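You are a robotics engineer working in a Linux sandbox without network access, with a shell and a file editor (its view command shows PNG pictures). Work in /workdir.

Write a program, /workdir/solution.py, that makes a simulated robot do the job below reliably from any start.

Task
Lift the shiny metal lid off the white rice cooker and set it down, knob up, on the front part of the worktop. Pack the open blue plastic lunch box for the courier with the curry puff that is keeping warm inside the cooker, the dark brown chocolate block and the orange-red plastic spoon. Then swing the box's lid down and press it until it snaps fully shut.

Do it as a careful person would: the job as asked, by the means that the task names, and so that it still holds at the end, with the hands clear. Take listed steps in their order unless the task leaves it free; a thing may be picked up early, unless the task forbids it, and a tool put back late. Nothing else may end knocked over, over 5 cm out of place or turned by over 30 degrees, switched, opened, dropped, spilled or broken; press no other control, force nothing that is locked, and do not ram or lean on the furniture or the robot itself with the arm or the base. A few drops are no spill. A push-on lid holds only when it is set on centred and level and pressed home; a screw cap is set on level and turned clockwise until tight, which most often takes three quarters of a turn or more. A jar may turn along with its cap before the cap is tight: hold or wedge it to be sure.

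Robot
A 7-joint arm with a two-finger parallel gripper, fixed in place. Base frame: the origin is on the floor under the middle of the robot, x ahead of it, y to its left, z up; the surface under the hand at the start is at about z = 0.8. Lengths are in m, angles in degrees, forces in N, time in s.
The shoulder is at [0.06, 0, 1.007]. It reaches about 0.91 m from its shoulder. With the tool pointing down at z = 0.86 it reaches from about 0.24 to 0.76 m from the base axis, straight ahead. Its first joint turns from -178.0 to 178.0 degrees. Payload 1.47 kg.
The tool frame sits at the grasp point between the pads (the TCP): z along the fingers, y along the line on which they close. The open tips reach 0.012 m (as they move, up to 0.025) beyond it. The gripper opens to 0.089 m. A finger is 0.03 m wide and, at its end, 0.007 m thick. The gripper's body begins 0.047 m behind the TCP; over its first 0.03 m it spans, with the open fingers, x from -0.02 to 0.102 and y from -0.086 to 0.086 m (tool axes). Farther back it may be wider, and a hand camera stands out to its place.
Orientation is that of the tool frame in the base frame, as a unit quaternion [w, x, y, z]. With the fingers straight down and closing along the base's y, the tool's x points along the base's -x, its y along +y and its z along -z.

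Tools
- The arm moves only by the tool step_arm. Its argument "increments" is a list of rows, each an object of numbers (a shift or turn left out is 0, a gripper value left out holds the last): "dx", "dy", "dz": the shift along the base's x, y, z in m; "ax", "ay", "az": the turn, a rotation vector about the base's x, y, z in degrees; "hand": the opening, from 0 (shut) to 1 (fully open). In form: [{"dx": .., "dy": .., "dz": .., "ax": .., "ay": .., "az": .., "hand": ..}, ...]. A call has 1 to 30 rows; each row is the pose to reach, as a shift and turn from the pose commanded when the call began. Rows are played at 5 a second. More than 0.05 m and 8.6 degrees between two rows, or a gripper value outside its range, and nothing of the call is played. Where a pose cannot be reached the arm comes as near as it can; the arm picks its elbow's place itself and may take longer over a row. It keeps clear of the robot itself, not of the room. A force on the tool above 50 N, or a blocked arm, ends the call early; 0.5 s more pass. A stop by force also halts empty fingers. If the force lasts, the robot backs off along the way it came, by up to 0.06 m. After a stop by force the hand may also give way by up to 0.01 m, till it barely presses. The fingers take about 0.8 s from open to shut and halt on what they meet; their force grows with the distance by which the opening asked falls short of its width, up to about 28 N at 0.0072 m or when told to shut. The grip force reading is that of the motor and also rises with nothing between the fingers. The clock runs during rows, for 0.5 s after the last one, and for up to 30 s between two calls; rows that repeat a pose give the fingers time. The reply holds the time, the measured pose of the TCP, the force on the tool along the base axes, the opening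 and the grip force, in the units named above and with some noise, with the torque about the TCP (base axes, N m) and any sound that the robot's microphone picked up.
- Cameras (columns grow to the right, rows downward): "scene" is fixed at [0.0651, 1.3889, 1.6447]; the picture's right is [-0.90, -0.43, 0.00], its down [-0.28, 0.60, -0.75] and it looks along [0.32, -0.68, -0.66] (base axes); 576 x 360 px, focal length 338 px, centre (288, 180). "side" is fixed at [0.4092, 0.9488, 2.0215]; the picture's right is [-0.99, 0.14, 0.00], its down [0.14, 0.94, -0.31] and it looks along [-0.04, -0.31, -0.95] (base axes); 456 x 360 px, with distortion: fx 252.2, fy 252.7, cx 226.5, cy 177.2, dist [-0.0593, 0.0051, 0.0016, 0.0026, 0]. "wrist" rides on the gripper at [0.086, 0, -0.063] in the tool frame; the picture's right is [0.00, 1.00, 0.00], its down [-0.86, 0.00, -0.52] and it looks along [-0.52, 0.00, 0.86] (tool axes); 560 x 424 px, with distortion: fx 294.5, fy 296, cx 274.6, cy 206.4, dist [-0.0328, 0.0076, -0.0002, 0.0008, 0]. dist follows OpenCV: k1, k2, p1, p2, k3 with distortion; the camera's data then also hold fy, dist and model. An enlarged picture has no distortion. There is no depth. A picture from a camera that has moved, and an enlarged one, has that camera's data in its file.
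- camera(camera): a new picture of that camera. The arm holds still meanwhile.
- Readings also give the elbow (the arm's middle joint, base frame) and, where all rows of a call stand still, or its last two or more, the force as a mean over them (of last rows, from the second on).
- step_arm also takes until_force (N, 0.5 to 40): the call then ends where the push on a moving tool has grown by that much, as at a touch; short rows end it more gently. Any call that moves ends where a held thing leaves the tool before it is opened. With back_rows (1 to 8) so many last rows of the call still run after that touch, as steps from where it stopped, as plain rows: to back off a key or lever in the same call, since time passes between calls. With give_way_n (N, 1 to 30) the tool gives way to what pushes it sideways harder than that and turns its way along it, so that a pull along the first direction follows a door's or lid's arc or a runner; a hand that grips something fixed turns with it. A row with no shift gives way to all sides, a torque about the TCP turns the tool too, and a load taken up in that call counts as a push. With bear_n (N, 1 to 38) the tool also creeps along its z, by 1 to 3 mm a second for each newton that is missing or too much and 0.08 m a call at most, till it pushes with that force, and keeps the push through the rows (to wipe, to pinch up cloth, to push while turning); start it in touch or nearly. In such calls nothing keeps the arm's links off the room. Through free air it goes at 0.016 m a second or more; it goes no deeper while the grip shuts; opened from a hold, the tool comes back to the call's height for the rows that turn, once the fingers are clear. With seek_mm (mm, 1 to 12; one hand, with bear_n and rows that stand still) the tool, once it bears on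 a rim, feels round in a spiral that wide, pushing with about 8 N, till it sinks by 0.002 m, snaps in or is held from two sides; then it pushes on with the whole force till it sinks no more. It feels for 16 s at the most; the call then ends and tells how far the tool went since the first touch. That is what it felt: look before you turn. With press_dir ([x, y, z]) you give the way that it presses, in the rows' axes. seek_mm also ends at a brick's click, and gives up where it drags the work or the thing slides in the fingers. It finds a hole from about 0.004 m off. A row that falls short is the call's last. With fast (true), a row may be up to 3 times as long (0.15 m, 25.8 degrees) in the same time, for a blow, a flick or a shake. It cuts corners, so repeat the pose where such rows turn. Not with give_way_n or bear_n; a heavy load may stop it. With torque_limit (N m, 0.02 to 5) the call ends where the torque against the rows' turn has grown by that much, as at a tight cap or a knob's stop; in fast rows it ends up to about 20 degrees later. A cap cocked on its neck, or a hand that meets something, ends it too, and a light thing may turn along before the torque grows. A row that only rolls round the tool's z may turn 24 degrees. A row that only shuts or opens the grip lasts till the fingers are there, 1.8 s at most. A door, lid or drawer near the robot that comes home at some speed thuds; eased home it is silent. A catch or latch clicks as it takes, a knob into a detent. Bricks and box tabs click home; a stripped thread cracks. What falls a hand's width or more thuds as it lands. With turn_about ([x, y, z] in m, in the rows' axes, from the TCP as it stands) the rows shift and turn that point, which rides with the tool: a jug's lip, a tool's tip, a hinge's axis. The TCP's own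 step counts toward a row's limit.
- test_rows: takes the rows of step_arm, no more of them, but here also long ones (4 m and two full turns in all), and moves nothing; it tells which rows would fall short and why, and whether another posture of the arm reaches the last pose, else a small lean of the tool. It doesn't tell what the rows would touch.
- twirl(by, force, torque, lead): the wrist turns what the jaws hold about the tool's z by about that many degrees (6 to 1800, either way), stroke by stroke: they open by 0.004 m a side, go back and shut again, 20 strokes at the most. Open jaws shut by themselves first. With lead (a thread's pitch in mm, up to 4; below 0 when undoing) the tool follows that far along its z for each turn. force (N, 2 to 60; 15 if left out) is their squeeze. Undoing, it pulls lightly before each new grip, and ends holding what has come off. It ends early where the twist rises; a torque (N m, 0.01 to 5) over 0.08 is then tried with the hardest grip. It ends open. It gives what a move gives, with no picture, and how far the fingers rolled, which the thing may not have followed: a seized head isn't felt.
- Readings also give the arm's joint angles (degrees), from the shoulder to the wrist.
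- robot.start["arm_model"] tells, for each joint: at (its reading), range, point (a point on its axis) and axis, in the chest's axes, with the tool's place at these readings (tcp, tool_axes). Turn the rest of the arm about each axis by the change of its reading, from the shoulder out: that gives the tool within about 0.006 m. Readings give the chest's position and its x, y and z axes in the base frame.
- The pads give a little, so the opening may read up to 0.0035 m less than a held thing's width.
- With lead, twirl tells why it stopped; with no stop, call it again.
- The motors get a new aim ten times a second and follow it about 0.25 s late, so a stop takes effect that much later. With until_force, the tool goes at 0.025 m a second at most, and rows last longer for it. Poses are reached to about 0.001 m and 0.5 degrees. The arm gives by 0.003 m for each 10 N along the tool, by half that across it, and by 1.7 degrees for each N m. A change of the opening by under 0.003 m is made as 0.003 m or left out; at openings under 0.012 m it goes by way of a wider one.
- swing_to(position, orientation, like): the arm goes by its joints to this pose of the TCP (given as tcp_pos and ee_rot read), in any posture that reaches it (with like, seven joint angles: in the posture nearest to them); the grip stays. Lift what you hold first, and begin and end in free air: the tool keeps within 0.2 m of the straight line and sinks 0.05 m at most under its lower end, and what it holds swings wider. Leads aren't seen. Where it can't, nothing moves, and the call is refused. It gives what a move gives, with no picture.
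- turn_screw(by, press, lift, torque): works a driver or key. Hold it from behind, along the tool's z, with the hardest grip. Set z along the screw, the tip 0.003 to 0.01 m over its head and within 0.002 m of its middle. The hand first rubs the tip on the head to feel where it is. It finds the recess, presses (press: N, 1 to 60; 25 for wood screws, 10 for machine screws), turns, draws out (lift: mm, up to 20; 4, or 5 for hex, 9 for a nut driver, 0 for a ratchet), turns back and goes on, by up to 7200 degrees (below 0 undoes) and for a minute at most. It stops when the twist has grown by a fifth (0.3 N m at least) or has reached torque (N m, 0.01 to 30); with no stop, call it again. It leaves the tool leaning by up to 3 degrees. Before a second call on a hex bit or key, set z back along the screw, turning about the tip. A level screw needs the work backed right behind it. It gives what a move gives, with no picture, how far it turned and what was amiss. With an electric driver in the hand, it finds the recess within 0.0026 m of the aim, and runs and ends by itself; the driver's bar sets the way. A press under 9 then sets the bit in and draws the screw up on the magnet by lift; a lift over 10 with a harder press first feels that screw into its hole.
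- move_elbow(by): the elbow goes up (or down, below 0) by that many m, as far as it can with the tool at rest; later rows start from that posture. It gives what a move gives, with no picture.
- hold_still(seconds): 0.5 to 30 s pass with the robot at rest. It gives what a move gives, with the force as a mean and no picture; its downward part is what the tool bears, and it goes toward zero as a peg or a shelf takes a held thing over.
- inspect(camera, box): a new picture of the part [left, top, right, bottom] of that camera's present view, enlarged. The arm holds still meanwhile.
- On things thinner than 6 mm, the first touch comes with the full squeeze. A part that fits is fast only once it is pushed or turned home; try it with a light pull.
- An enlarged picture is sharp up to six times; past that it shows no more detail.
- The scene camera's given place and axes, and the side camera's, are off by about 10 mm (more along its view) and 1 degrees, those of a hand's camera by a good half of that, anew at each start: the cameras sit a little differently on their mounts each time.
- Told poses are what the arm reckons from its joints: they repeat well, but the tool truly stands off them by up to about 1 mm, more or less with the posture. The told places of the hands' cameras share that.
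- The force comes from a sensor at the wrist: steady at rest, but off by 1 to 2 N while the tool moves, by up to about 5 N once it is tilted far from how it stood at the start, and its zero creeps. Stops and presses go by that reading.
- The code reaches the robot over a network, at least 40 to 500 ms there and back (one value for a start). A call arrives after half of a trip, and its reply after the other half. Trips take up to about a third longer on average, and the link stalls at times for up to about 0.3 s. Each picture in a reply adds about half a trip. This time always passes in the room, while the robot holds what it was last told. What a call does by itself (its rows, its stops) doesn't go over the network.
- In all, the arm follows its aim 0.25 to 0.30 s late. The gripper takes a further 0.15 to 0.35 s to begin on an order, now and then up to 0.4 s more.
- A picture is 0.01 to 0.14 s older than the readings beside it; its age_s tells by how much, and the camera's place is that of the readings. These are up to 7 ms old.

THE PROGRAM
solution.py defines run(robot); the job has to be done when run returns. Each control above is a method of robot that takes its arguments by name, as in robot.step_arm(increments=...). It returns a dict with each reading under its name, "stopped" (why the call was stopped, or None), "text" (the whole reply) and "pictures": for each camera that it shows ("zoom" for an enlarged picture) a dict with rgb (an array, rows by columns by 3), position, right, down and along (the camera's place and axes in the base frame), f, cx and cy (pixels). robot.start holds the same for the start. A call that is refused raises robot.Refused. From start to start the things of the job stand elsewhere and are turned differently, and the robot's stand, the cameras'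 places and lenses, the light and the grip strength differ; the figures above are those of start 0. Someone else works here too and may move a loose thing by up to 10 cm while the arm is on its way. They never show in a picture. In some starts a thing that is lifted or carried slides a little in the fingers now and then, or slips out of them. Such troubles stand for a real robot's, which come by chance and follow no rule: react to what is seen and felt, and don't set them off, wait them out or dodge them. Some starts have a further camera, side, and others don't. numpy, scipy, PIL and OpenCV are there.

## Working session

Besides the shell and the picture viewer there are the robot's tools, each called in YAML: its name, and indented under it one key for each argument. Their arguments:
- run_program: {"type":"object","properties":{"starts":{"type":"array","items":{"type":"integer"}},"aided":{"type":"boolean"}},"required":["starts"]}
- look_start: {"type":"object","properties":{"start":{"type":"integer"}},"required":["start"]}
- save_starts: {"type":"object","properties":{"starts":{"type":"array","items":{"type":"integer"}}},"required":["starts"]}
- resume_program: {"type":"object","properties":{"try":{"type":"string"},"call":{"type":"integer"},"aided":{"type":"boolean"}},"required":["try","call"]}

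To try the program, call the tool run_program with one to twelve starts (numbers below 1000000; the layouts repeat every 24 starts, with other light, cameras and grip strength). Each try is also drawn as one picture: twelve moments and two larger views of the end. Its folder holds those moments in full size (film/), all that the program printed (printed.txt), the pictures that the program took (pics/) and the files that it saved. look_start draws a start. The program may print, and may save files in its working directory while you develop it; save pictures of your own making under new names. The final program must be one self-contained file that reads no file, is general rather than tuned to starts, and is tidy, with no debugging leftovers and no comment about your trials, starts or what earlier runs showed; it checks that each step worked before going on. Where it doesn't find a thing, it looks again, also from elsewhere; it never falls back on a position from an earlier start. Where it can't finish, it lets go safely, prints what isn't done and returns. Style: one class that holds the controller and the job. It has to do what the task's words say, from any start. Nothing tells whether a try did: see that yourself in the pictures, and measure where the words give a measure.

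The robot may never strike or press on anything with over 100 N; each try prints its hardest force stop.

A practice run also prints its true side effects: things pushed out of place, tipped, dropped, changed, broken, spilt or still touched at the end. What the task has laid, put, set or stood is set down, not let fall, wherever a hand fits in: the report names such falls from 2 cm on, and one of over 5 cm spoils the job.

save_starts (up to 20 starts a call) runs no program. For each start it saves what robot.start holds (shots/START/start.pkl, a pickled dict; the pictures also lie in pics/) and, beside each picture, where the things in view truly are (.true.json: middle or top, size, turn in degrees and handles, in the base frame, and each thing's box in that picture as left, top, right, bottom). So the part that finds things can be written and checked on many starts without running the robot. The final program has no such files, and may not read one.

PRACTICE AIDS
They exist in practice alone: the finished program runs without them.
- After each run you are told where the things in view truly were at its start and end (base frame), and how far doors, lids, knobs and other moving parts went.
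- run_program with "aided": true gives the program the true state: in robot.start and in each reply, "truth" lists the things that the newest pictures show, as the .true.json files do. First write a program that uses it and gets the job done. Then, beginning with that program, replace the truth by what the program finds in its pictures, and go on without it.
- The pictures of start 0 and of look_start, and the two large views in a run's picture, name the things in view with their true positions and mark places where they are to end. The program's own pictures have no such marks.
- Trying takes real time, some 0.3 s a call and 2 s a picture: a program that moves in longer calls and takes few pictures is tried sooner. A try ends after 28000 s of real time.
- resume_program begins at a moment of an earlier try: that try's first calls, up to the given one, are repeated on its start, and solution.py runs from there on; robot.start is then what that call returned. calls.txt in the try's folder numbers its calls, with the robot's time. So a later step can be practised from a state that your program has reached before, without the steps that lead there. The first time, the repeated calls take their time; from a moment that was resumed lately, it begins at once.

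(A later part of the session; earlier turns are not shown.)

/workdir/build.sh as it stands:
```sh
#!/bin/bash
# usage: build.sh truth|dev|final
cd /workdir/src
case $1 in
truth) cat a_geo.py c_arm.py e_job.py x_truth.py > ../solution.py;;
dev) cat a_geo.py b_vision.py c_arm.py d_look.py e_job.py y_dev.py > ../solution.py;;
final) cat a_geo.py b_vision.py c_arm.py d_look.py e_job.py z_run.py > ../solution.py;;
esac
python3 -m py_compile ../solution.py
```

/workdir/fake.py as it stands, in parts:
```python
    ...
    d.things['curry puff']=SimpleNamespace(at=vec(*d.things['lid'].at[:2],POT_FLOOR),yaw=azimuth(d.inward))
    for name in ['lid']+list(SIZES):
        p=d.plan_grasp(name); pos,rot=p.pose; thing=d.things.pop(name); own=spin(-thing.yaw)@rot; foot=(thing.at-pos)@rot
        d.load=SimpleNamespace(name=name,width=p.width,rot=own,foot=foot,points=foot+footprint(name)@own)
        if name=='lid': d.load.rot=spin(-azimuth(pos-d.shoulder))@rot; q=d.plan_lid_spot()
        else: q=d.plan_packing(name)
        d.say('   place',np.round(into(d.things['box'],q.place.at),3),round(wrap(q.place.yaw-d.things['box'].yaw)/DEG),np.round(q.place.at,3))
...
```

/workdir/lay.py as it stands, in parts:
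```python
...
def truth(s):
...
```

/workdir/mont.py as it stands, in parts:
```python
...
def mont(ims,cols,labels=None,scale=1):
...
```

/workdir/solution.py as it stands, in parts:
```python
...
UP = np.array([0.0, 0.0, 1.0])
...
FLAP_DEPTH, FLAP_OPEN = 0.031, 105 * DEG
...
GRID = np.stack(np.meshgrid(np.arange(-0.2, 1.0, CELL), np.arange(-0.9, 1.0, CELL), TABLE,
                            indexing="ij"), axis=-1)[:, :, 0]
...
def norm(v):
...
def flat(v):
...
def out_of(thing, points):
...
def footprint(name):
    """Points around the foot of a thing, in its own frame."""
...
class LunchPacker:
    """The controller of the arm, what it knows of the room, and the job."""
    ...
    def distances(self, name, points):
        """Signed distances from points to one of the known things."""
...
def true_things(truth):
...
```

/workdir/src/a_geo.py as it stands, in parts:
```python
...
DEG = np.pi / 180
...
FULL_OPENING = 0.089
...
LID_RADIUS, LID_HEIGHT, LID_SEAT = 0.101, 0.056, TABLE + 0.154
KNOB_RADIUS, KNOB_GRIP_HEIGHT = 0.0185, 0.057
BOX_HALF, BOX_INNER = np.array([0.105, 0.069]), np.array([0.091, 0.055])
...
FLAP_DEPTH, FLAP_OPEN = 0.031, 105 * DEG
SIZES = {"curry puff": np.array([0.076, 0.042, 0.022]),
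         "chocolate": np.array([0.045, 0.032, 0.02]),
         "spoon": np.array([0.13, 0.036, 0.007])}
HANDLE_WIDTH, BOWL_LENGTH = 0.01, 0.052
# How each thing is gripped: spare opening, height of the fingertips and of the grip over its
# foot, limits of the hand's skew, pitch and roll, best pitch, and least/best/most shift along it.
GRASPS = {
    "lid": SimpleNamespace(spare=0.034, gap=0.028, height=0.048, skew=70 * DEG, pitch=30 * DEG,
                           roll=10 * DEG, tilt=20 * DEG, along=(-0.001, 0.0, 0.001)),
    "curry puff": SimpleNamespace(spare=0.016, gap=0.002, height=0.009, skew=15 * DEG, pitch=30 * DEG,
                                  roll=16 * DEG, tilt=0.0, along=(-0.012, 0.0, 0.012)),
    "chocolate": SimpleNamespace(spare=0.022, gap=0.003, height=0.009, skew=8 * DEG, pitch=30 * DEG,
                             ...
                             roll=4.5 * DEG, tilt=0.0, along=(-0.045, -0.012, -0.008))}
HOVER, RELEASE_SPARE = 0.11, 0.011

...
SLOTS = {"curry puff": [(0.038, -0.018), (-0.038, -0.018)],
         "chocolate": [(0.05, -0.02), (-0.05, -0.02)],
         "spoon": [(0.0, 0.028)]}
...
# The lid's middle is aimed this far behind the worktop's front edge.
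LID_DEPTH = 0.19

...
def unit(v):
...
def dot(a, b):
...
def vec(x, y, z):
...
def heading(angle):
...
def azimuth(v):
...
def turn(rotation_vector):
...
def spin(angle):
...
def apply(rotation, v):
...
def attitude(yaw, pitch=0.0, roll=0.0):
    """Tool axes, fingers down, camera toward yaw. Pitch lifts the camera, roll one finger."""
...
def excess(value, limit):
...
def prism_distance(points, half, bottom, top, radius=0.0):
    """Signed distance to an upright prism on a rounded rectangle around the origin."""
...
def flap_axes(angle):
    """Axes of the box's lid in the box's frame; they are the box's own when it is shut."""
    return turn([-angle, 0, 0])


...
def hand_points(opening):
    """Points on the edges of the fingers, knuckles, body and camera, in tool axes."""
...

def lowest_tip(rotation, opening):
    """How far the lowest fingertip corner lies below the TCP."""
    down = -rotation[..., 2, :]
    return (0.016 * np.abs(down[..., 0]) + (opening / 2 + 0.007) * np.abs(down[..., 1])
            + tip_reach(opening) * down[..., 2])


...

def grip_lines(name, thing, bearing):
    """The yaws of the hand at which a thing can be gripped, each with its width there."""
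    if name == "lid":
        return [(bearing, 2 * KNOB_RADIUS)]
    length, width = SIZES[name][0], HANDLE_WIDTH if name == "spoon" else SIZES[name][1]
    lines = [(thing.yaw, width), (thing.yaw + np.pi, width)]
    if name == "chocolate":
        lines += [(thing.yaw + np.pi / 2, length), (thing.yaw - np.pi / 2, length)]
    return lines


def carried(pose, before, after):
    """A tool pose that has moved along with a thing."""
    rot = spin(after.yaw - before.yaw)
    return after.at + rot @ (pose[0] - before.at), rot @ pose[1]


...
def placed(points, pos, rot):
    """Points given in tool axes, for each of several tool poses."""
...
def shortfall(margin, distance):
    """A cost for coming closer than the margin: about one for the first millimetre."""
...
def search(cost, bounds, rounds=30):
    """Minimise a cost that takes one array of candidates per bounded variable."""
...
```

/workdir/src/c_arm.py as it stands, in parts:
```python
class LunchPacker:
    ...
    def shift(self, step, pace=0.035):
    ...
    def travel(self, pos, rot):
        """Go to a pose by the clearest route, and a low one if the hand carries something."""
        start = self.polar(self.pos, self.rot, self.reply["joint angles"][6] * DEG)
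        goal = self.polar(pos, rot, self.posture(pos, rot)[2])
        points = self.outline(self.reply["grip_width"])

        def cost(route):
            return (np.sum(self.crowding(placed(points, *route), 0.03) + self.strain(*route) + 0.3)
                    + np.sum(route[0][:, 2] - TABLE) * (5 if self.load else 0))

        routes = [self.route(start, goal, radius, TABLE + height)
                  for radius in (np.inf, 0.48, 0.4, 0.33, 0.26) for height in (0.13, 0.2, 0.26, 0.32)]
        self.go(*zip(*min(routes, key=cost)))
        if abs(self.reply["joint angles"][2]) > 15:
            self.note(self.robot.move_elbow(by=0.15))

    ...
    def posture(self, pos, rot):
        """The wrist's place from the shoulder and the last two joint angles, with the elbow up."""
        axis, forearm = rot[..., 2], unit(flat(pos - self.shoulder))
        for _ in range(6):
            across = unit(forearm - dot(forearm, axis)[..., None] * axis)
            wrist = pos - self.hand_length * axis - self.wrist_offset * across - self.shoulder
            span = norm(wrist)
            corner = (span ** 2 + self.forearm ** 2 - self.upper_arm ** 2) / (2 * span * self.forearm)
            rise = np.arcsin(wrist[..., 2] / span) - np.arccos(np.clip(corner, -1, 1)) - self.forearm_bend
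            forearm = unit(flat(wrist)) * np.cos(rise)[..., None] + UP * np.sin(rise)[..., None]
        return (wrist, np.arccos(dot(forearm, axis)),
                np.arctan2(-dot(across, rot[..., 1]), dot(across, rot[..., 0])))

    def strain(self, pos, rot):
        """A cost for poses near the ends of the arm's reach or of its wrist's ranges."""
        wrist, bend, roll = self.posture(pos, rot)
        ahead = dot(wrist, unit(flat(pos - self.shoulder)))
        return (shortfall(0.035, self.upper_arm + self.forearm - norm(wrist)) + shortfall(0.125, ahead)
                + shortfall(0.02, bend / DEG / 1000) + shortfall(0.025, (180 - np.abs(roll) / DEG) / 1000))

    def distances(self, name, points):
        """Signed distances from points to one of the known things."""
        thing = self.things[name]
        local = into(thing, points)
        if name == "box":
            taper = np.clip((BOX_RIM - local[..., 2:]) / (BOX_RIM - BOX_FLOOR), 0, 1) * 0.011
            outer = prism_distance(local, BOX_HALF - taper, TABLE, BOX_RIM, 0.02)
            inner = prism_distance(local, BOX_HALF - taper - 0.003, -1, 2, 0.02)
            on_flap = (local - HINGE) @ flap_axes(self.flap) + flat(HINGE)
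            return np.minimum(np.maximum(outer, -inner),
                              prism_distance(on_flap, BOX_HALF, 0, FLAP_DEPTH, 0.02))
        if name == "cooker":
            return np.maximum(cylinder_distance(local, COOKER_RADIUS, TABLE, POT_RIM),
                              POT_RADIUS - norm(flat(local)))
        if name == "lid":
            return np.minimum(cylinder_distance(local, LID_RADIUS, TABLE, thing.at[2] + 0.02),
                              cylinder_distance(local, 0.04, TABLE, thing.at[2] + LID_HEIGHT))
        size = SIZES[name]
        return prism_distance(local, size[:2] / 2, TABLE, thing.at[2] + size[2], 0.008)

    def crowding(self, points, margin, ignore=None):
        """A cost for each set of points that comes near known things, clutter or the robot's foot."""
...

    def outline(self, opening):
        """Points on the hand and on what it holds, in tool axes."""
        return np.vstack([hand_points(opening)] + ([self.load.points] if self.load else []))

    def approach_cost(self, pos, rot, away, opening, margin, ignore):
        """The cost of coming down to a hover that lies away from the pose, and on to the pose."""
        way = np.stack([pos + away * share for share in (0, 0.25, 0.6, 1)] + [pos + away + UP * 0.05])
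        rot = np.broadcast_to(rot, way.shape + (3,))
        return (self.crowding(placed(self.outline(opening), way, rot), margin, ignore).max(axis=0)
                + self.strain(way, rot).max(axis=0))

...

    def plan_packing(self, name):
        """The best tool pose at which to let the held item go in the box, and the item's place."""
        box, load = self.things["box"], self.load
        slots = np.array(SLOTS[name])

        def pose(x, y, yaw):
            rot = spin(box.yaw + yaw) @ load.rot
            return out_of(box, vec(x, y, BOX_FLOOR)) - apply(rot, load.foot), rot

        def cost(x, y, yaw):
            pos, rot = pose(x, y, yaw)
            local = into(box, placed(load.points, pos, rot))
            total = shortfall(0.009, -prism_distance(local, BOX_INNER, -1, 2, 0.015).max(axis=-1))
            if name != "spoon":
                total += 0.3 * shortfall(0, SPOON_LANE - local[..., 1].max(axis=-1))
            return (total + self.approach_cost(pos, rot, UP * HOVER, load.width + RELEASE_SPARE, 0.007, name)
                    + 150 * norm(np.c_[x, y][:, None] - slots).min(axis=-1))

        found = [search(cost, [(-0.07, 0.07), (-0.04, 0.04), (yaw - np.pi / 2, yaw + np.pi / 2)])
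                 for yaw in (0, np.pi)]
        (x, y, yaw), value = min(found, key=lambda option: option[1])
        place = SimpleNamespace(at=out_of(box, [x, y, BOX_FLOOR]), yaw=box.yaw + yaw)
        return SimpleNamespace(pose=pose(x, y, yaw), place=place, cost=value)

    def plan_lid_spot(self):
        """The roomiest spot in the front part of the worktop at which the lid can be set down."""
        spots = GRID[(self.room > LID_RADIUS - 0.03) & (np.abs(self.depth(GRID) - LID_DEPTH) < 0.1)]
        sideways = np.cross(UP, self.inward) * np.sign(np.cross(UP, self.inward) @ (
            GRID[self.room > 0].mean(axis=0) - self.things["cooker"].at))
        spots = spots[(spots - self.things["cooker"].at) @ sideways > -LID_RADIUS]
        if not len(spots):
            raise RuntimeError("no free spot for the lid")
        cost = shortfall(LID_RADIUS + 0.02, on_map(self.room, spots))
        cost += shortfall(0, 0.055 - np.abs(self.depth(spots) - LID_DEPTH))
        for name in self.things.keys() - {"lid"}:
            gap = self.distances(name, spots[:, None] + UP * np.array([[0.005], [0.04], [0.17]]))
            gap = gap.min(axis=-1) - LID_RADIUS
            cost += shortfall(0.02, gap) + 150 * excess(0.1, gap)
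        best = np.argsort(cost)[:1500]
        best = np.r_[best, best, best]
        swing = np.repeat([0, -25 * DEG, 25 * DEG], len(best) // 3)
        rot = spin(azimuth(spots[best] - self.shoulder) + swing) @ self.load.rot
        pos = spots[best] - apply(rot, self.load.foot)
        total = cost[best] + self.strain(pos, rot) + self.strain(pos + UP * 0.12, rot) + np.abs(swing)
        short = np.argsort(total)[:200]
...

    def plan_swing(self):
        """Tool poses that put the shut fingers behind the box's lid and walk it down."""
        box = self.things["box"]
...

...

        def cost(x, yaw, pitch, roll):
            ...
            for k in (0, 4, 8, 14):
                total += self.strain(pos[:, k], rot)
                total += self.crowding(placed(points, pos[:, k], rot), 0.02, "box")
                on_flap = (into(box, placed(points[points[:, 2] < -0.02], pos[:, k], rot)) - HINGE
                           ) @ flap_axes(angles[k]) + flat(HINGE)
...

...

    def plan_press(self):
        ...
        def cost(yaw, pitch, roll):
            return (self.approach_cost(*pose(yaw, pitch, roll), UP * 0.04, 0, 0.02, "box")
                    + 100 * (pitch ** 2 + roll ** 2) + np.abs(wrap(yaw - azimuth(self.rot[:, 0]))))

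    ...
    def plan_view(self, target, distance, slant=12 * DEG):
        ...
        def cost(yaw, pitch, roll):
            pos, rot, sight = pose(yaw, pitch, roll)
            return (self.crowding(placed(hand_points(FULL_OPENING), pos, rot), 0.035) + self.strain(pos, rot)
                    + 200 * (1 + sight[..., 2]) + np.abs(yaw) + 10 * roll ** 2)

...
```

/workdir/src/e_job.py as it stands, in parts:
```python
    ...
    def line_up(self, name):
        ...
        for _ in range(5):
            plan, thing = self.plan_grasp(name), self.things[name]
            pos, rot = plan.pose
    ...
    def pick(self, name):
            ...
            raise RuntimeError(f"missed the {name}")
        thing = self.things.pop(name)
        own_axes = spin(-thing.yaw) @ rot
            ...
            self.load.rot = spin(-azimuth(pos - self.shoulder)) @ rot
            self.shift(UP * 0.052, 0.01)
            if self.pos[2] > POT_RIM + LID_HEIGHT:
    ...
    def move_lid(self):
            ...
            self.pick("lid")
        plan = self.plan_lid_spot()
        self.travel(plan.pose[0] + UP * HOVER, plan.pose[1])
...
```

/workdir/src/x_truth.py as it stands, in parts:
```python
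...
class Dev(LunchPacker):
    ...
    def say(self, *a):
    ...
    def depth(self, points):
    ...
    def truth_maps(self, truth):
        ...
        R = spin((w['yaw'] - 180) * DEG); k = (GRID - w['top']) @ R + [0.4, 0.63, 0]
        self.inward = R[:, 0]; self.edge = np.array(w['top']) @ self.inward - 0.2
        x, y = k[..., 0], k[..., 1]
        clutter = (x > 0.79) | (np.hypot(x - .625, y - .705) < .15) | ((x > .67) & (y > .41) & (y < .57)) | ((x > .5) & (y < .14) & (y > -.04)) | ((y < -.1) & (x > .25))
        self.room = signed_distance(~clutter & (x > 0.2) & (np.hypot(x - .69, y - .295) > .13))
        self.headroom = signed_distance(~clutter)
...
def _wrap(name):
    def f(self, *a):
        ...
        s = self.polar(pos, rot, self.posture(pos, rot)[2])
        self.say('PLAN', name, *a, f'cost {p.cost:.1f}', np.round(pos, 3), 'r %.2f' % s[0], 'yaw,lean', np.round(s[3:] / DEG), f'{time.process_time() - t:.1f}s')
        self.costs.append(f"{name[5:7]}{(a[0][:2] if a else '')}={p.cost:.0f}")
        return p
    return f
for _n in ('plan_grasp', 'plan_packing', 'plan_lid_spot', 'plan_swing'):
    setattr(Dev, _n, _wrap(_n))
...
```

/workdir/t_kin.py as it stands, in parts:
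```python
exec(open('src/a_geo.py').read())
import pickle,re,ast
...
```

```bash
cd /workdir; python3 - <<'E'
s=open('src/a_geo.py').read()
s=s.replace("return turn([-angle, 0, 0])","return turn(vec(-angle, 0, 0))")
s=s.replace("HOVER, RELEASE_SPARE = 0.11, 0.011","HOVER, RELEASE_SPARE = 0.11, 0.01")
open('src/a_geo.py','w').write(s)
s=open('src/c_arm.py').read()
s=s.replace("""            return np.minimum(np.maximum(outer, -inner),
                              prism_distance(on_flap, BOX_HALF, 0, FLAP_DEPTH, 0.02))""","""            flap = np.maximum(prism_distance(on_flap, BOX_HALF, 0, FLAP_DEPTH, 0.02),
                              -prism_distance(on_flap, BOX_HALF - 0.009, -1, FLAP_DEPTH - 0.009, 0.02))
            return np.minimum(np.maximum(outer, -inner), flap)""")
s=s.replace("for share in (0, 0.25, 0.6, 1)]","for share in (0, 0.2, 0.45, 0.7, 1)]")
s=s.replace("load.width + RELEASE_SPARE, 0.007, name)","load.width + RELEASE_SPARE * 0.8, 0.005, name)")
s=s.replace("total = shortfall(0.009, -prism","total = shortfall(0.007, -prism")
s=s.replace("thing.at[2] + size[2], 0.008)","thing.at[2] + size[2], size[0] / 5)")
open('src/c_arm.py','w').write(s)
E
./build.sh truth; (python3 fake.py $(seq 0 11) > v/1.txt &  python3 fake.py $(seq 12 23) > v/2.txt; wait); cat v/1.txt v/2.txt
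```

```text
0 grli=7 li=23 grcu=16 pacu=2 grch=6 pach=0 grsp=14 pasp=30 sw=0 22
1 grli=7 li=0 grcu=16 pacu=1 grch=6 pach=0 grsp=2 pasp=0 sw=0 15
2 grli=7 li=193 grcu=16 pacu=0 grch=7 pach=0 grsp=2 pasp=0 sw=0 20
3 grli=7 li=8 grcu=17 pacu=0 grch=6 pach=0 grsp=2 pasp=1 sw=0 17
4 grli=7 li=24 grcu=16 pacu=0 grch=7 pach=0 grsp=2 pasp=0 sw=0 20
5 grli=8 li=28 grcu=17 pacu=4 grch=6 pach=0 grsp=8 pasp=2 sw=0 17
6 grli=7 li=0 grcu=16 pacu=0 grch=6 pach=0 grsp=2 pasp=0 sw=0 13
7 grli=8 li=2552 grcu=17 pacu=0 grch=6 pach=0 grsp=12 pasp=0 sw=0 17
8 grli=7 li=10 grcu=16 pacu=3 grch=6 pach=0 grsp=7 pasp=1 sw=0 17
9 grli=7 li=82 grcu=16 pacu=0 grch=11 pach=0 grsp=6 pasp=0 sw=0 19
10 grli=8 li=64 grcu=17 pacu=0 grch=6 pach=0 grsp=22 pasp=0 sw=7 18
11 grli=7 li=7 grcu=16 pacu=0 grch=11 pach=0 grsp=2 pasp=0 sw=1 15
12 grli=7 li=11 grcu=16 pacu=0 grch=6 pach=0 grsp=4 pasp=0 sw=0 22
13 grli=7 li=2 grcu=17 pacu=0 grch=6 pach=0 grsp=2 pasp=0 sw=0 16
14 grli=8 li=0 grcu=17 pacu=0 grch=16 pach=0 grsp=2 pasp=0 sw=0 19
15 grli=7 li=26 grcu=16 pacu=0 grch=10 pach=0 grsp=50 pasp=6 sw=0 21
16 grli=8 li=28 grcu=17 pacu=0 grch=9 pach=0 grsp=2 pasp=0 sw=0 20
17 grli=8 li=182 grcu=25 pacu=0 grch=15 pach=0 grsp=12 pasp=0 sw=0 21
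18 grli=7 li=42 grcu=16 pacu=0 grch=8 pach=0 grsp=5 pasp=0 sw=0 19
19 grli=7 li=9 grcu=16 pacu=0 grch=6 pach=0 grsp=2 pasp=2 sw=0 16
20 grli=7 li=10 grcu=17 pacu=0 grch=6 pach=0 grsp=2 pasp=3 sw=0 14
21 grli=7 li=22 grcu=16 pacu=0 grch=7 pach=0 grsp=10 pasp=0 sw=1 17
22 grli=7 li=13 grcu=16 pacu=0 grch=6 pach=0 grsp=6 pasp=0 sw=0 19
23 grli=8 li=21 grcu=27 pacu=2 grch=7 pach=0 grsp=4 pasp=10 sw=0 17
```

```bash
cd /workdir; cat > t_rect.py <<'E'
exec(open('src/a_geo.py').read())
import pickle,sys
from lay import truth
from mont import mont
def project(v,P):
    d=P-v['position']; z=np.maximum(d@v['along'],1e-3); x=d@v['right']/z; y=d@v['down']/z
    k1,k2,p1,p2,k3=v.get('dist',[0]*5); r=np.minimum(x*x+y*y,3); g=1+r*(k1+r*(k2+r*k3))
    return np.stack([v['cx']+v['f']*(x*g+2*p1*x*y+p2*(r+2*x*x)),v['cy']+v.get('fy',v['f'])*(y*g+p1*(r+2*y*y)+2*p2*x*y)],-1)
ims=[]
for s,cam in ((2,'wrist'),(8,'wrist'),(5,'wrist'),(0,'side')):
    st=pickle.load(open(f'shots/{s}/start.pkl','rb')); w=truth(s)['worktop_top']
    x,y=np.meshgrid(np.arange(.85,.1,-.002),np.arange(1.0,-.2,-.002),indexing='ij')
    P=(vec(x,y,0)-[.4,.63,0])@spin((w['yaw']-180)*DEG).T+w['top']
    v=st['pictures'][cam]; uv=project(v,P).astype('f4'); im=cv2.remap(v['rgb'][...,::-1].copy(),uv[...,0],uv[...,1],1)
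    for X in (.15,.2,.24,.56): cv2.line(im,(0,int((.85-X)*500)),(600,int((.85-X)*500)),(0,0,255),1)
    cv2.line(im,(460,0),(460,400),(0,0,255),1)
    ims.append(im)
cv2.imwrite('v/a.png',mont(ims,2))
E
python3 t_rect.py
```

```text
(no output)
```

View /workdir/v/a.png

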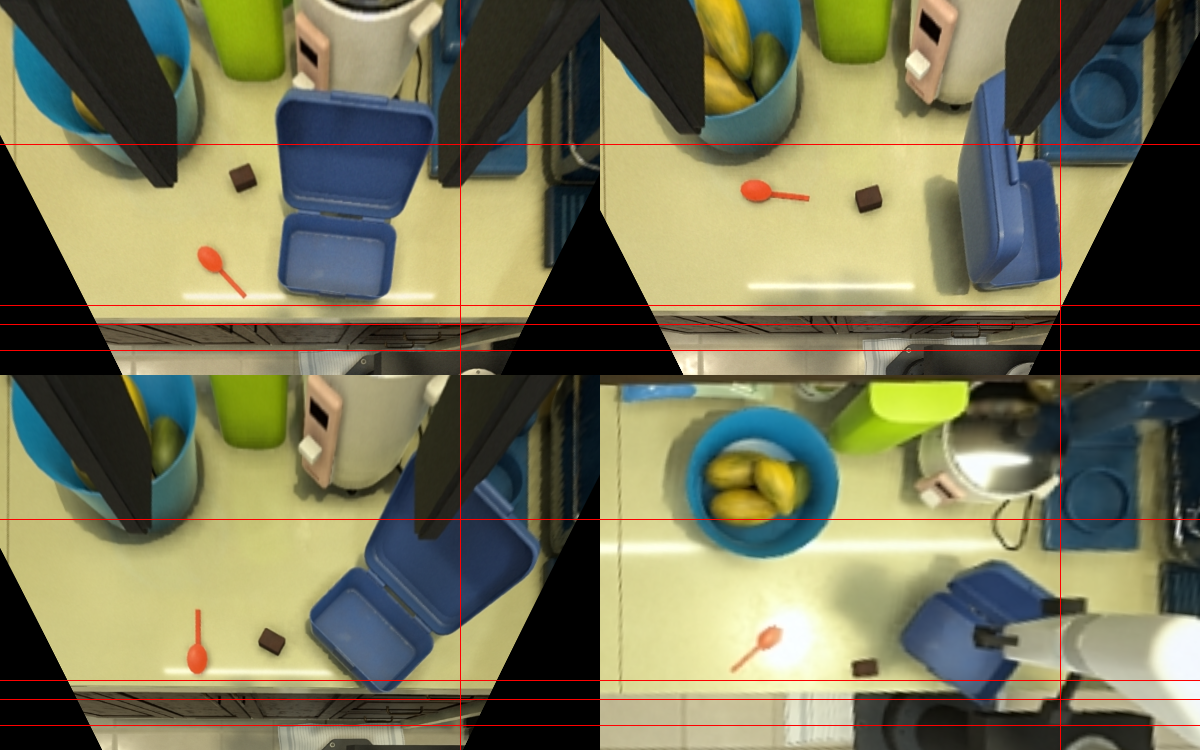

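```bash
cd /workdir; cat > t_room.py <<'E'
exec(open('solution.py').read())
from lay import truth as TT
import pickle
for n in range(24):
    T=TT(n); w=T['worktop_top']; R=spin((w['yaw']-180)*DEG); th=true_things(T.values())
    k=(GRID-w['top'])@R+[.4,.63,0]; x,y=k[...,0],k[...,1]
    d=np.minimum.reduce([np.hypot(x-.625,y-.685)-.138,np.hypot(x-.69,y-.295)-.115,np.hypot(x-.6,y-.385)-.025,np.hypot(x-.56,y-.18)-.045,np.hypot(np.maximum(.51-x,0),np.maximum(y-.125,0)),.67-x])
    L=LunchPacker.__new__(LunchPacker); L.things=th; L.flap=FLAP_OPEN
    for nme in ('box','chocolate','spoon'):
        if nme=='spoon':
            P=out_of(th[nme],footprint(nme)); d=np.minimum(d,norm(GRID[:,:,None,:2]-P[:,:2]).min(-1))
        else:
            for z in (.005,.04,.17): d=np.minimum(d,L.distances(nme,GRID+UP*z) if nme=='box' or z<.01 else 1)
    r=norm(flat(GRID-[.06,0,0])); out=[]
    for lo,hi,ymin in ((.341,.459,.181),(.32,.5,.13),(.28,.53,.1)):
        for rm in (.78,.84):
            dd=np.where((x>lo)&(x<hi)&(y>ymin)&(r<rm)&(r>.3),d,-1); i=np.unravel_index(dd.argmax(),dd.shape)
            out.append('%4d(%.2f,%.2f)'%((dd[i]-.101)*1000,x[i],y[i]))
    print('%2d'%n,*out)
E
python3 t_room.py
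```

```text
 0   24(0.41,0.53)   24(0.41,0.53)   24(0.41,0.53)   24(0.41,0.53)   24(0.41,0.53)   24(0.41,0.53)
 1  226(0.34,1.13)  226(0.34,1.16)  247(0.32,1.15)  247(0.32,1.15)  286(0.28,1.11)  286(0.28,1.11)
 2   22(0.35,0.73)   60(0.35,0.79)   35(0.32,0.74)   85(0.32,0.80)   56(0.28,0.75)  117(0.28,0.81)
 3   60(0.34,0.49)   80(0.35,0.87)   65(0.32,0.49)   84(0.33,0.88)   77(0.28,0.47)   96(0.29,0.90)
 4   43(0.40,0.52)   57(0.35,0.84)   43(0.40,0.52)   59(0.33,0.85)   43(0.40,0.52)   74(0.28,0.86)
 5   45(0.35,0.75)   71(0.35,0.82)   54(0.32,0.77)   98(0.32,0.83)   63(0.28,0.78)  128(0.28,0.85)
 6  223(0.35,1.06)  223(0.35,1.06)  248(0.32,1.07)  248(0.32,1.07)  288(0.28,1.09)  288(0.28,1.09)
 7   -2(0.43,0.55)    9(0.40,0.79)   -2(0.43,0.55)    9(0.40,0.79)   21(0.28,0.49)   21(0.28,0.49)
 8   56(0.35,0.83)  108(0.35,0.89)   80(0.32,0.84)  127(0.32,0.90)  116(0.28,0.85)  163(0.28,0.91)
 9    5(0.35,0.50)   66(0.35,0.84)   15(0.32,0.52)   74(0.32,0.85)   41(0.28,0.80)   99(0.28,0.86)
10   18(0.39,0.58)   18(0.39,0.58)   18(0.39,0.58)   18(0.39,0.58)   18(0.39,0.58)   27(0.28,0.85)
11   77(0.38,0.42)   77(0.38,0.42)   77(0.38,0.42)   77(0.38,0.42)   77(0.38,0.42)   77(0.38,0.42)
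12   35(0.38,0.19)   48(0.35,0.84)   60(0.35,0.15)   62(0.32,0.85)   60(0.35,0.15)   91(0.28,0.86)
13   62(0.43,0.46)   62(0.43,0.46)   70(0.32,0.74)   85(0.32,0.80)  111(0.28,0.75)  127(0.28,0.81)
14   61(0.34,0.79)   89(0.34,0.85)   84(0.32,0.80)  111(0.32,0.86)  126(0.28,0.81)  153(0.28,0.88)
15   25(0.35,0.54)   25(0.35,0.54)   27(0.32,0.55)   27(0.32,0.55)   42(0.28,0.57)   42(0.28,0.57)
16   33(0.35,0.75)   71(0.35,0.82)   48(0.32,0.77)   98(0.32,0.83)   71(0.28,0.78)  134(0.28,0.85)
17    7(0.40,0.18)   55(0.35,0.80)   38(0.37,0.13)   62(0.32,0.81)   58(0.35,0.10)   79(0.28,0.83)
18   16(0.46,0.49)   23(0.35,0.84)   54(0.35,0.13)   54(0.35,0.13)   54(0.35,0.13)   54(0.35,0.13)
19   74(0.35,0.83)  108(0.35,0.89)   93(0.32,0.84)  131(0.32,0.90)  119(0.28,0.85)  172(0.28,0.91)
20   48(0.35,0.75)   71(0.35,0.82)   71(0.32,0.77)   98(0.32,0.83)   87(0.28,0.78)  141(0.28,0.85)
21   28(0.44,0.40)   28(0.44,0.40)   31(0.32,0.38)   31(0.32,0.38)   42(0.28,0.38)   42(0.28,0.38)
22   41(0.41,0.51)   41(0.41,0.51)   41(0.41,0.51)   41(0.41,0.51)   41(0.41,0.51)   41(0.41,0.51)
23   56(0.35,0.37)   56(0.35,0.37)   64(0.32,0.38)   64(0.32,0.38)   77(0.28,0.39)   77(0.28,0.39)
```

```bash
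cd /workdir; python3 - <<'E'
s=open('src/a_geo.py').read()
a=s.index('    "lid": SimpleNamespace'); b=s.index('    "curry puff": SimpleNamespace')
s=s[:a]+'''    "lid": SimpleNamespace(spare=0.034, gap=0.028, height=0.048),\n'''+s[b:]
s=s.replace(" tilt=0.0,","").replace("foot, limits of the hand's skew, pitch and roll, best pitch, and","foot, limits of the hand's skew, pitch and roll, and")
s=s.replace("LID_DEPTH = 0.19","LID_DEPTH = 0.18")
a=s.index('def grip_lines'); b=s.index('def carried')
s=s[:a]+'''def grip_lines(name, thing):
    """The yaws of the hand at which an item can be gripped, each with its width there."""
    length, width = SIZES[name][0], HANDLE_WIDTH if name == "spoon" else SIZES[name][1]
    lines = [(thing.yaw, width), (thing.yaw + np.pi, width)]
    if name == "chocolate":
        lines += [(thing.yaw + np.pi / 2, length), (thing.yaw - np.pi / 2, length)]
    return lines


def grip_pose(name, thing, rot, width, along=0.0):
    """The tool pose with these axes whose fingers stand on either side of a thing."""
    style = GRASPS[name]
    middle = thing.at + heading(thing.yaw) * np.asarray(along)[..., None] + UP * style.height
    rise = style.gap + lowest_tip(rot, width) - style.height
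    return middle + rot[..., 2] * (rise / rot[..., 2, 2])[..., None], rot


def as_load(name, thing, pose, width):
    """How a thing sits in the hand: the tool's axes in its frame, its foot and outline in the tool's."""
    pos, rot = pose
    own_axes = spin(-(azimuth(rot[:, 0]) if name == "lid" else thing.yaw)) @ rot
    foot = (thing.at - pos) @ rot
    return SimpleNamespace(name=name, width=width, rot=own_axes, foot=foot,
                           points=foot + footprint(name) @ own_axes)


'''+s[b:]
open('src/a_geo.py','w').write(s)

s=open('src/c_arm.py').read()
s=s.replace('''            return (np.sum(self.crowding(placed(points, *route), 0.03) + self.strain(*route) + 0.3)
''','''            return (np.sum(self.pose_cost(*route, points, 0.03) + 0.3)
''')
s=s.replace('''        points = self.outline(self.reply["grip_width"])
''','''        points = outline(self.reply["grip_width"], self.load)
''')
s=s.replace("self.posture(pos, rot)[2]","self.posture(pos, rot)[3]")
s=s.replace('''"""The wrist's place from the shoulder and the last two joint angles, with the elbow up."""''','''"""With the elbow up: the wrist's place, the forearm's way and the last two joint angles."""''')
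s=s.replace("return (wrist, np.arccos(dot(forearm, axis)),","return (wrist + self.shoulder, forearm, np.arccos(dot(forearm, axis)),")
s=s.replace('''        wrist, bend, roll = self.posture(pos, rot)
''','''        wrist, _, bend, roll = self.posture(pos, rot)
        wrist = wrist - self.shoulder
''')
a=s.index('    def outline'); b=s.index('    def plan_packing')
s=s[:a]+'''    def pose_cost(self, pos, rot, points, margin, ignore=None):
        """The cost of a tool pose for the joints, for these points on the hand and for the forearm."""
        wrist, forearm = self.posture(pos, rot)[:2]
        side = unit(np.cross(UP, forearm))
        arm = np.stack([wrist - forearm * back + side * out - UP * (0.06 - abs(out) / 3)
                        for back in (0, 0.06, 0.12, 0.18) for out in (-0.08, 0, 0.08)], axis=-2)
        body = np.concatenate([placed(points, pos, rot), arm], axis=-2)
        return self.crowding(body, margin, ignore) + self.strain(pos, rot)

    def approach_cost(self, pos, rot, away, points, margin, ignore):
        """The cost of coming down to a hover that lies away from the pose, and on to the pose."""
        way = np.stack([pos + away * share for share in (0, 0.2, 0.45, 0.7, 1)] + [pos + away + UP * 0.05])
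        return self.pose_cost(way, np.broadcast_to(rot, way.shape + (3,)), points, margin, ignore).max(axis=0)

    def plan_grasp(self, name):
        """The best tool pose at which to close on an item, and the width to expect."""
        thing, style = self.things[name], GRASPS[name]
        options = []
        for yaw, width in grip_lines(name, thing):
            points = hand_points(width + style.spare)

            def pose(skew, pitch, roll, along, yaw=yaw, width=width):
                return grip_pose(name, thing, attitude(yaw + skew, pitch, roll), width, along)

            def cost(skew, pitch, roll, along, pose=pose, points=points):
                pos, rot = pose(skew, pitch, roll, along)
                return (self.approach_cost(pos, rot, -rot[..., 2] * HOVER, points, 0.012, name)
                        + 10 * (skew / style.skew) ** 2 + 6 * (pitch / style.pitch) ** 2
                        + 15 * (roll / style.roll) ** 2 + 1e4 * (along - style.along[1]) ** 2)

            best, value = search(cost, [(-style.skew, style.skew), (-style.pitch, style.pitch),
                                        (-style.roll, style.roll), style.along[::2]])
            options.append(SimpleNamespace(pose=pose(*best), width=width, cost=value + 200 * width))
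        return min(options, key=lambda option: option.cost)

    def plan_knob_grasp(self):
        """The grasp on the lid's knob that leans so as to reach the best spot for the lid."""
        lid, width = self.things["lid"], 2 * KNOB_RADIUS
        swings = np.array([0, -20, 20, -45, 45]) * DEG
        options = []
        for pitch in (20, 34, 6):
            rot = attitude(azimuth(lid.at - self.shoulder) + swings, pitch * DEG)
            pos = grip_pose("lid", lid, rot, width)[0]
            costs = self.approach_cost(pos, rot, -rot[..., 2] * HOVER, hand_points(0.07), 0.012, "lid")
            costs += self.strain(pos + UP * 0.06, rot) + 3 * np.abs(swings) + abs(pitch - 20) / 5
            pose = pos[costs.argmin()], rot[costs.argmin()]
            spot = self.plan_lid_spot(as_load("lid", lid, pose, width))
            options.append(SimpleNamespace(pose=pose, width=width, cost=costs.min() + spot.cost))
        return min(options, key=lambda option: option.cost)

'''+s[b:]
s=s.replace("UP * HOVER, load.width + RELEASE_SPARE * 0.8, 0.005, name)","UP * HOVER, points, 0.005, name)")
s=s.replace("        slots = np.array(SLOTS[name])\n","        slots, points = np.array(SLOTS[name]), outline(load.width + RELEASE_SPARE * 0.8, load)\n")
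a=s.index('    def plan_lid_spot'); b=s.index('    def plan_swing')
s=s[:a]+'''    def plan_lid_spot(self, load):
        """The roomiest spot in the front part of the worktop at which the lid can be set down."""
        cooker, along = self.things["cooker"].at, np.cross(UP, self.inward)
        toward_open_end = along * np.sign(along @ (GRID[self.room > 0].mean(axis=0) - cooker))
        off_middle, aside = np.abs(self.depth(GRID) - LID_DEPTH), (cooker - GRID) @ toward_open_end
        usable = (self.room > LID_RADIUS - 0.01) & (off_middle < 0.125) & (aside < 0.17)
        if not usable.any():
            raise RuntimeError("no free spot for the lid")
        spots = GRID[usable]
        cost = (shortfall(0.016, self.room - LID_RADIUS) + 20 * off_middle + 450 * excess(off_middle, 0.056)
                + 450 * excess(aside, 0.11))[usable]
        for name in self.things.keys() - {"lid"}:
            heights = [0.005] if name in SIZES else [0.005, 0.04, 0.13, 0.17]
            gap = self.distances(name, spots[:, None] + vec(0, 0, heights)).min(axis=-1) - LID_RADIUS
            cost += shortfall(0.018, gap) + 120 * excess(0.08, gap)
        swing = np.repeat(np.array([0, -20, 20, -45, 45]) * DEG, len(spots))
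        spots, cost = np.tile(spots, (5, 1)), np.tile(cost, 5) + 3 * np.abs(swing)
        rot = spin(azimuth(spots - self.shoulder) + swing) @ load.rot
        pos = spots - apply(rot, load.foot)
        cost += self.strain(pos, rot) + self.strain(pos + UP * HOVER, rot)
        best = np.argsort(cost)[np.unique(np.geomspace(1, len(cost), 400).astype(int)) - 1]
        cost = cost[best] + self.approach_cost(pos[best], rot[best], UP * HOVER, hand_points(0.06), 0.02, "lid")
        best = best[cost.argmin()]
        return SimpleNamespace(pose=(pos[best], rot[best]), cost=cost.min(),
                               place=SimpleNamespace(at=spots[best], yaw=0.0))

'''+s[b:]
s=s.replace("""                total += self.strain(pos[:, k], rot)
                total += self.crowding(placed(points, pos[:, k], rot), 0.02, "box")
""","""                total += self.pose_cost(pos[:, k], rot, points, 0.02, "box")
""")
s=s.replace("UP * 0.04, 0, 0.02","UP * 0.04, hand_points(0), 0.02")
s=s.replace("""(self.crowding(placed(hand_points(FULL_OPENING), pos, rot), 0.035) + self.strain(pos, rot)
""","""(self.pose_cost(pos, rot, outline(FULL_OPENING, self.load), 0.035)
""")
open('src/c_arm.py','w').write(s)

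s=open('src/a_geo.py').read()
s=s.replace('''def lowest_tip(''','''def outline(opening, load):
    """Points on the hand and on what it holds, in tool axes."""
    return np.vstack([hand_points(opening)] + ([load.points] if load else []))


def lowest_tip(''')
open('src/a_geo.py','w').write(s)

s=open('src/e_job.py').read()
s=s.replace("plan, thing = self.plan_grasp(name), self.things[name]","plan = self.plan_knob_grasp() if name == \"lid\" else self.plan_grasp(name)\n            thing = self.things[name]")
a=s.index("        thing = self.things.pop(name)"); b=s.index("            self.shift(UP * 0.052")
s=s[:a]+'''        self.load = as_load(name, self.things.pop(name), (self.pos, self.rot), width)
        if name == "lid":
'''+s[b:]
s=s.replace("self.plan_lid_spot()","self.plan_lid_spot(self.load)")
open('src/e_job.py','w').write(s)

s=open('src/x_truth.py').read()
s=s.replace("self.posture(pos, rot)[2]","self.posture(pos, rot)[3]").replace("@ self.inward - 0.2","@ self.inward - 0.18")
s=s.replace("np.hypot(x - .625, y - .705) < .15","np.hypot(x - .625, y - .685) < .14")
s=s.replace("~clutter & (x > 0.2) & (np.hypot(x - .69, y - .295) > .13))","~clutter & (np.hypot(x - .69, y - .295) > .13) & (np.hypot(x - .56, y - .18) > .045))")
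s=s.replace("self.say('PLAN', name, *a,","a = [x for x in a if isinstance(x, str)]\n        self.say('PLAN', name, *a,")
s=s.replace("""        self.costs.append(f"{name[5:7]}""","""        if name != 'plan_lid_spot' or self.load: self.costs.append(f"{name[5:7]}""")
s=s.replace("('plan_grasp', ","('plan_grasp', 'plan_knob_grasp', ")
open('src/x_truth.py','w').write(s)
s=open('fake.py').read()
a=s.index("        p=d.plan_grasp"); b=s.index("        else: q=")
s=s[:a]+"""        p=d.plan_knob_grasp() if name=='lid' else d.plan_grasp(name); d.load=as_load(name,d.things.pop(name),p.pose,p.width)
        if name=='lid': q=d.plan_lid_spot(d.load); d.costs.append(str(np.round((q.place.at-TT(n)['worktop_top']['top'])@spin(azimuth(d.inward))+[.4,.63,0],2)[:2])+str(round(np.degrees(np.arccos(-p.pose[1][2,2])))))
"""+s[b:]
open('fake.py','w').write(s)
E
./build.sh truth; (python3 fake.py $(seq 0 11) > v/1.txt &  python3 fake.py $(seq 12 23) > v/2.txt; wait); cat v/1.txt v/2.txt
```

```text
0 kn=13 li=8 [0.38 0.02]34 grcu=22 pacu=1 grch=6 pach=0 grsp=14 pasp=29 sw=0 21
1 kn=16 li=13 [0.43 0.4 ]34 grcu=17 pacu=0 grch=6 pach=0 grsp=2 pasp=0 sw=0 20
2 kn=8 li=3 [0.38 0.04]34 grcu=22 pacu=0 grch=7 pach=0 grsp=2 pasp=0 sw=0 26
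3 kn=4 li=3 [0.43 0.52]20 grcu=17 pacu=0 grch=6 pach=0 grsp=2 pasp=1 sw=0 24
4 kn=8 li=7 [0.37 0.02]20 grcu=16 pacu=0 grch=8 pach=0 grsp=2 pasp=0 sw=0 27
5 kn=45 li=41 [0.47 0.44]34 grcu=17 pacu=2 grch=6 pach=0 grsp=2 pasp=0 sw=0 26
6 kn=0 li=0 [0.4  0.99]20 grcu=16 pacu=0 grch=6 pach=0 grsp=2 pasp=0 sw=0 20
7 kn=19 li=15 [0.39 0.01]34 grcu=17 pacu=0 grch=6 pach=0 grsp=3 pasp=0 sw=0 26
8 kn=9 li=9 [0.38 0.02]20 grcu=16 pacu=0 grch=6 pach=0 grsp=8 pasp=0 sw=0 30
9 kn=3 li=2 [0.37 0.02]20 grcu=17 pacu=0 grch=14 pach=0 grsp=4 pasp=0 sw=0 27
10 kn=57 li=53 [0.49 0.43]34 grcu=16 pacu=0 grch=9 pach=0 grsp=2 pasp=0 sw=7 28
11 kn=9 li=4 [0.4  0.41]34 grcu=22 pacu=0 grch=11 pach=0 grsp=2 pasp=0 sw=1 27
12 kn=2 li=1 [0.37 0.07]20 grcu=16 pacu=0 grch=6 pach=0 grsp=4 pasp=0 sw=0 21
13 kn=18 li=13 [0.46 0.41]34 grcu=22 pacu=0 grch=6 pach=0 grsp=2 pasp=0 sw=0 21
14 kn=3 li=0 [0.39 0.78]34 grcu=17 pacu=0 grch=16 pach=0 grsp=2 pasp=0 sw=0 23
15 kn=12 li=6 [0.38 0.02]34 grcu=22 pacu=1 grch=10 pach=0 grsp=50 pasp=26 sw=0 28
16 kn=7 li=3 [0.38 0.03]34 grcu=17 pacu=0 grch=6 pach=0 grsp=2 pasp=0 sw=0 27
17 kn=24 li=20 [0.39 0.16]34 grcu=22 pacu=0 grch=13 pach=0 grsp=12 pasp=0 sw=0 27
18 kn=2 li=1 [0.37 0.04]20 grcu=16 pacu=0 grch=8 pach=0 grsp=5 pasp=0 sw=0 24
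19 kn=8 li=7 [0.38 0.02]20 grcu=16 pacu=0 grch=6 pach=0 grsp=2 pasp=2 sw=0 28
20 kn=21 li=17 [0.43 0.36]34 grcu=17 pacu=0 grch=6 pach=0 grsp=2 pasp=3 sw=0 28
21 kn=20 li=15 [0.4 0.4]34 grcu=22 pacu=0 grch=9 pach=0 grsp=10 pasp=0 sw=1 28
22 kn=37 li=9 [0.38 0.02]20 grcu=22 pacu=0 grch=6 pach=0 grsp=6 pasp=0 sw=0 27
23 kn=12 li=9 [0.35 0.39]34 grcu=24 pacu=2 grch=7 pach=0 grsp=4 pasp=11 sw=0 25
```

```bash
cd /workdir; python3 - <<'E'
s=open('src/c_arm.py').read()
s=s.replace("""        toward_open_end = along * np.sign(along @ (GRID[self.room > 0].mean(axis=0) - cooker))
""","""        bare = GRID[(self.room > 0) & (self.depth(GRID) > 0)]
        toward_open_end = along * np.sign(along @ (bare.mean(axis=0) - cooker))
""")
open('src/c_arm.py','w').write(s)
s=open('src/x_truth.py').read()
s=s.replace("((y < -.1) & (x > .25))","((y < -.1) & (x > .22))")
open('src/x_truth.py','w').write(s)
s=open('fake.py').read()
s=s.replace("    for name in ['lid']+list(SIZES):","    for name in ['lid']+list(SIZES)*(not os.getenv('LID')):")
open('fake.py','w').write(s)
E
./build.sh truth; export LID=1; (python3 fake.py $(seq 0 11) > v/1.txt &  python3 fake.py $(seq 12 23) > v/2.txt; wait); paste v/1.txt v/2.txt
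```

```text
0 kn=18 li=12 [0.46 0.5 ]34 sw=0 5	12 kn=8 li=7 [0.39 0.19]20 sw=0 5
1 kn=3 li=0 [0.4  1.14]34 sw=0 3	13 kn=6 li=1 [0.37 0.73]34 sw=0 3
2 kn=11 li=6 [0.35 0.74]34 sw=0 3	14 kn=3 li=0 [0.39 0.78]34 sw=0 3
3 kn=4 li=3 [0.43 0.52]20 sw=0 3	15 kn=24 li=19 [0.35 0.55]34 sw=0 3
4 kn=12 li=11 [0.4  0.56]20 sw=0 4	16 kn=8 li=4 [0.35 0.77]34 sw=0 4
5 kn=8 li=4 [0.35 0.77]34 sw=0 4	17 kn=24 li=20 [0.39 0.16]34 sw=0 4
6 kn=0 li=0 [0.4  0.99]20 sw=0 4	18 kn=10 li=9 [0.46 0.5 ]20 sw=0 4
7 kn=52 li=48 [0.29 0.49]34 sw=0 4	19 kn=4 li=1 [0.37 0.84]34 sw=0 4
8 kn=5 li=2 [0.35 0.84]34 sw=0 4	20 kn=5 li=1 [0.37 0.76]34 sw=0 3
9 kn=12 li=8 [0.35 0.79]34 sw=0 3	21 kn=20 li=15 [0.4 0.4]34 sw=1 4
10 kn=33 li=29 [0.4  0.58]34 sw=7 3	22 kn=12 li=7 [0.46 0.5 ]34 sw=0 3
11 kn=8 li=3 [0.39 0.42]34 sw=1 3	23 kn=12 li=9 [0.35 0.39]34 sw=0 3
```

```bash
cd /workdir; python3 - <<'E'
s=open('src/c_arm.py').read()
s=s.replace("+ 450 * excess(aside, 0.11))[usable]","+ 450 * excess(aside, 0.11) + 30 * excess(-aside, 0.4))[usable]")
open('src/c_arm.py','w').write(s)
E
./build.sh truth
```

```text
(no output)
```

run_program:
  starts: [0]
  aided: true

```text
start 0: the program ran to its end; ended at 248 s after 133 calls; force stops 0; side effects: none; picture: runs/013_start0/film.png
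truly, at the start (base frame, m): rice cooker lid middle [0.69, 0.295, 0.982], turned -135.0 degrees; worktop top [0.4, 0.63, 0.8], turned 180.0 degrees; lunch box top [0.315, 0.314, 0.804], turned -126.0 degrees; chocolate block middle [0.273, 0.489, 0.81], turned -83.0 degrees; soup spoon middle [0.311, 0.701, 0.803], turned -48.0 degrees; lunch box lid middle [0.405, 0.248, 0.91], turned to 105.0 degrees (shut 0.0, open 105.0); lunch box middle [0.315, 0.314, 0.821], turned -126.0 degrees; cook lever middle [0.598, 0.387, 0.871], turned to -0.0 degrees (shut 0.0, open 16.0); canister lid middle [0.735, 0.49, 1.045], turned 180.0 degrees; mixer whisk middle [0.547, 0.05, 1.078], turned to -0.0 degrees (shut 0.0, open 360.0); rice cooker pot middle [0.69, 0.295, 0.899], turned -135.0 degrees; rice cooker middle [0.687, 0.298, 0.875], turned -135.0 degrees
truly, at the end (base frame, m): rice cooker lid middle [0.455, 0.496, 0.828], turned -109.0 degrees; worktop top [0.4, 0.63, 0.8], turned 180.0 degrees; curry puff middle [0.325, 0.355, 0.815], turned -128.0 degrees; lunch box top [0.315, 0.314, 0.804], turned -126.0 degrees; chocolate block middle [0.27, 0.296, 0.814], turned -23.0 degrees; soup spoon middle [0.302, 0.298, 0.827], turned -162.0 degrees; lunch box lid middle [0.405, 0.248, 0.91], turned to 105.0 degrees (shut 0.0, open 105.0); lunch box middle [0.315, 0.314, 0.821], turned -126.0 degrees; cook lever middle [0.598, 0.387, 0.871], turned to -0.0 degrees (shut 0.0, open 16.0); mixer whisk middle [0.547, 0.05, 1.078], turned to -0.0 degrees (shut 0.0, open 360.0); rice cooker pot middle [0.69, 0.295, 0.899], turned -135.0 degrees; rice cooker middle [0.687, 0.298, 0.875], turned -135.0 degrees; rice cooker cord middle [0.686, 0.179, 0.812]
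truly, parts that move: lunch box lid turns from 0 (shut) to 105 (open) degrees: 105 at the start, 105 to 105 on the way, 105 at the end; cook lever turns from 0 (shut) to 16 (open) degrees: -0 at the start, -0 to -0 on the way, -0 at the end; mixer whisk turns from 0 (shut) to 360 (open) degrees: -0 at the start, -0 to -0 on the way, -0 at the end; mixer head turns from 0 (shut) to 52 (open) degrees: 52 at the start, 52 to 52 on the way, 52 at the end; pot cupboard right door turns from 0 (shut) to 92 (open) degrees: 0 at the start, 0 to 0 on the way, 0 at the end; pot cupboard left door turns from 0 (shut) to 92 (open) degrees: 0 at the start, 0 to 0 on the way, 0 at the end
pack: found no footing for the spoon
pack: found no footing for the spoon
pack: found no footing for the spoon
pack: found no footing for the spoon
pack: found no footing for the spoon
Giving up: found no footing for the spoon
Not done: pack the curry puff, pack the chocolate, pack the spoon, shut the box
kn=18 li=12 grcu=22 pacu=1 grch=6 pach=0 grsp=14 pasp=30 pasp=30 pasp=30 pasp=30 pasp=30 cpu 31 t 248
```

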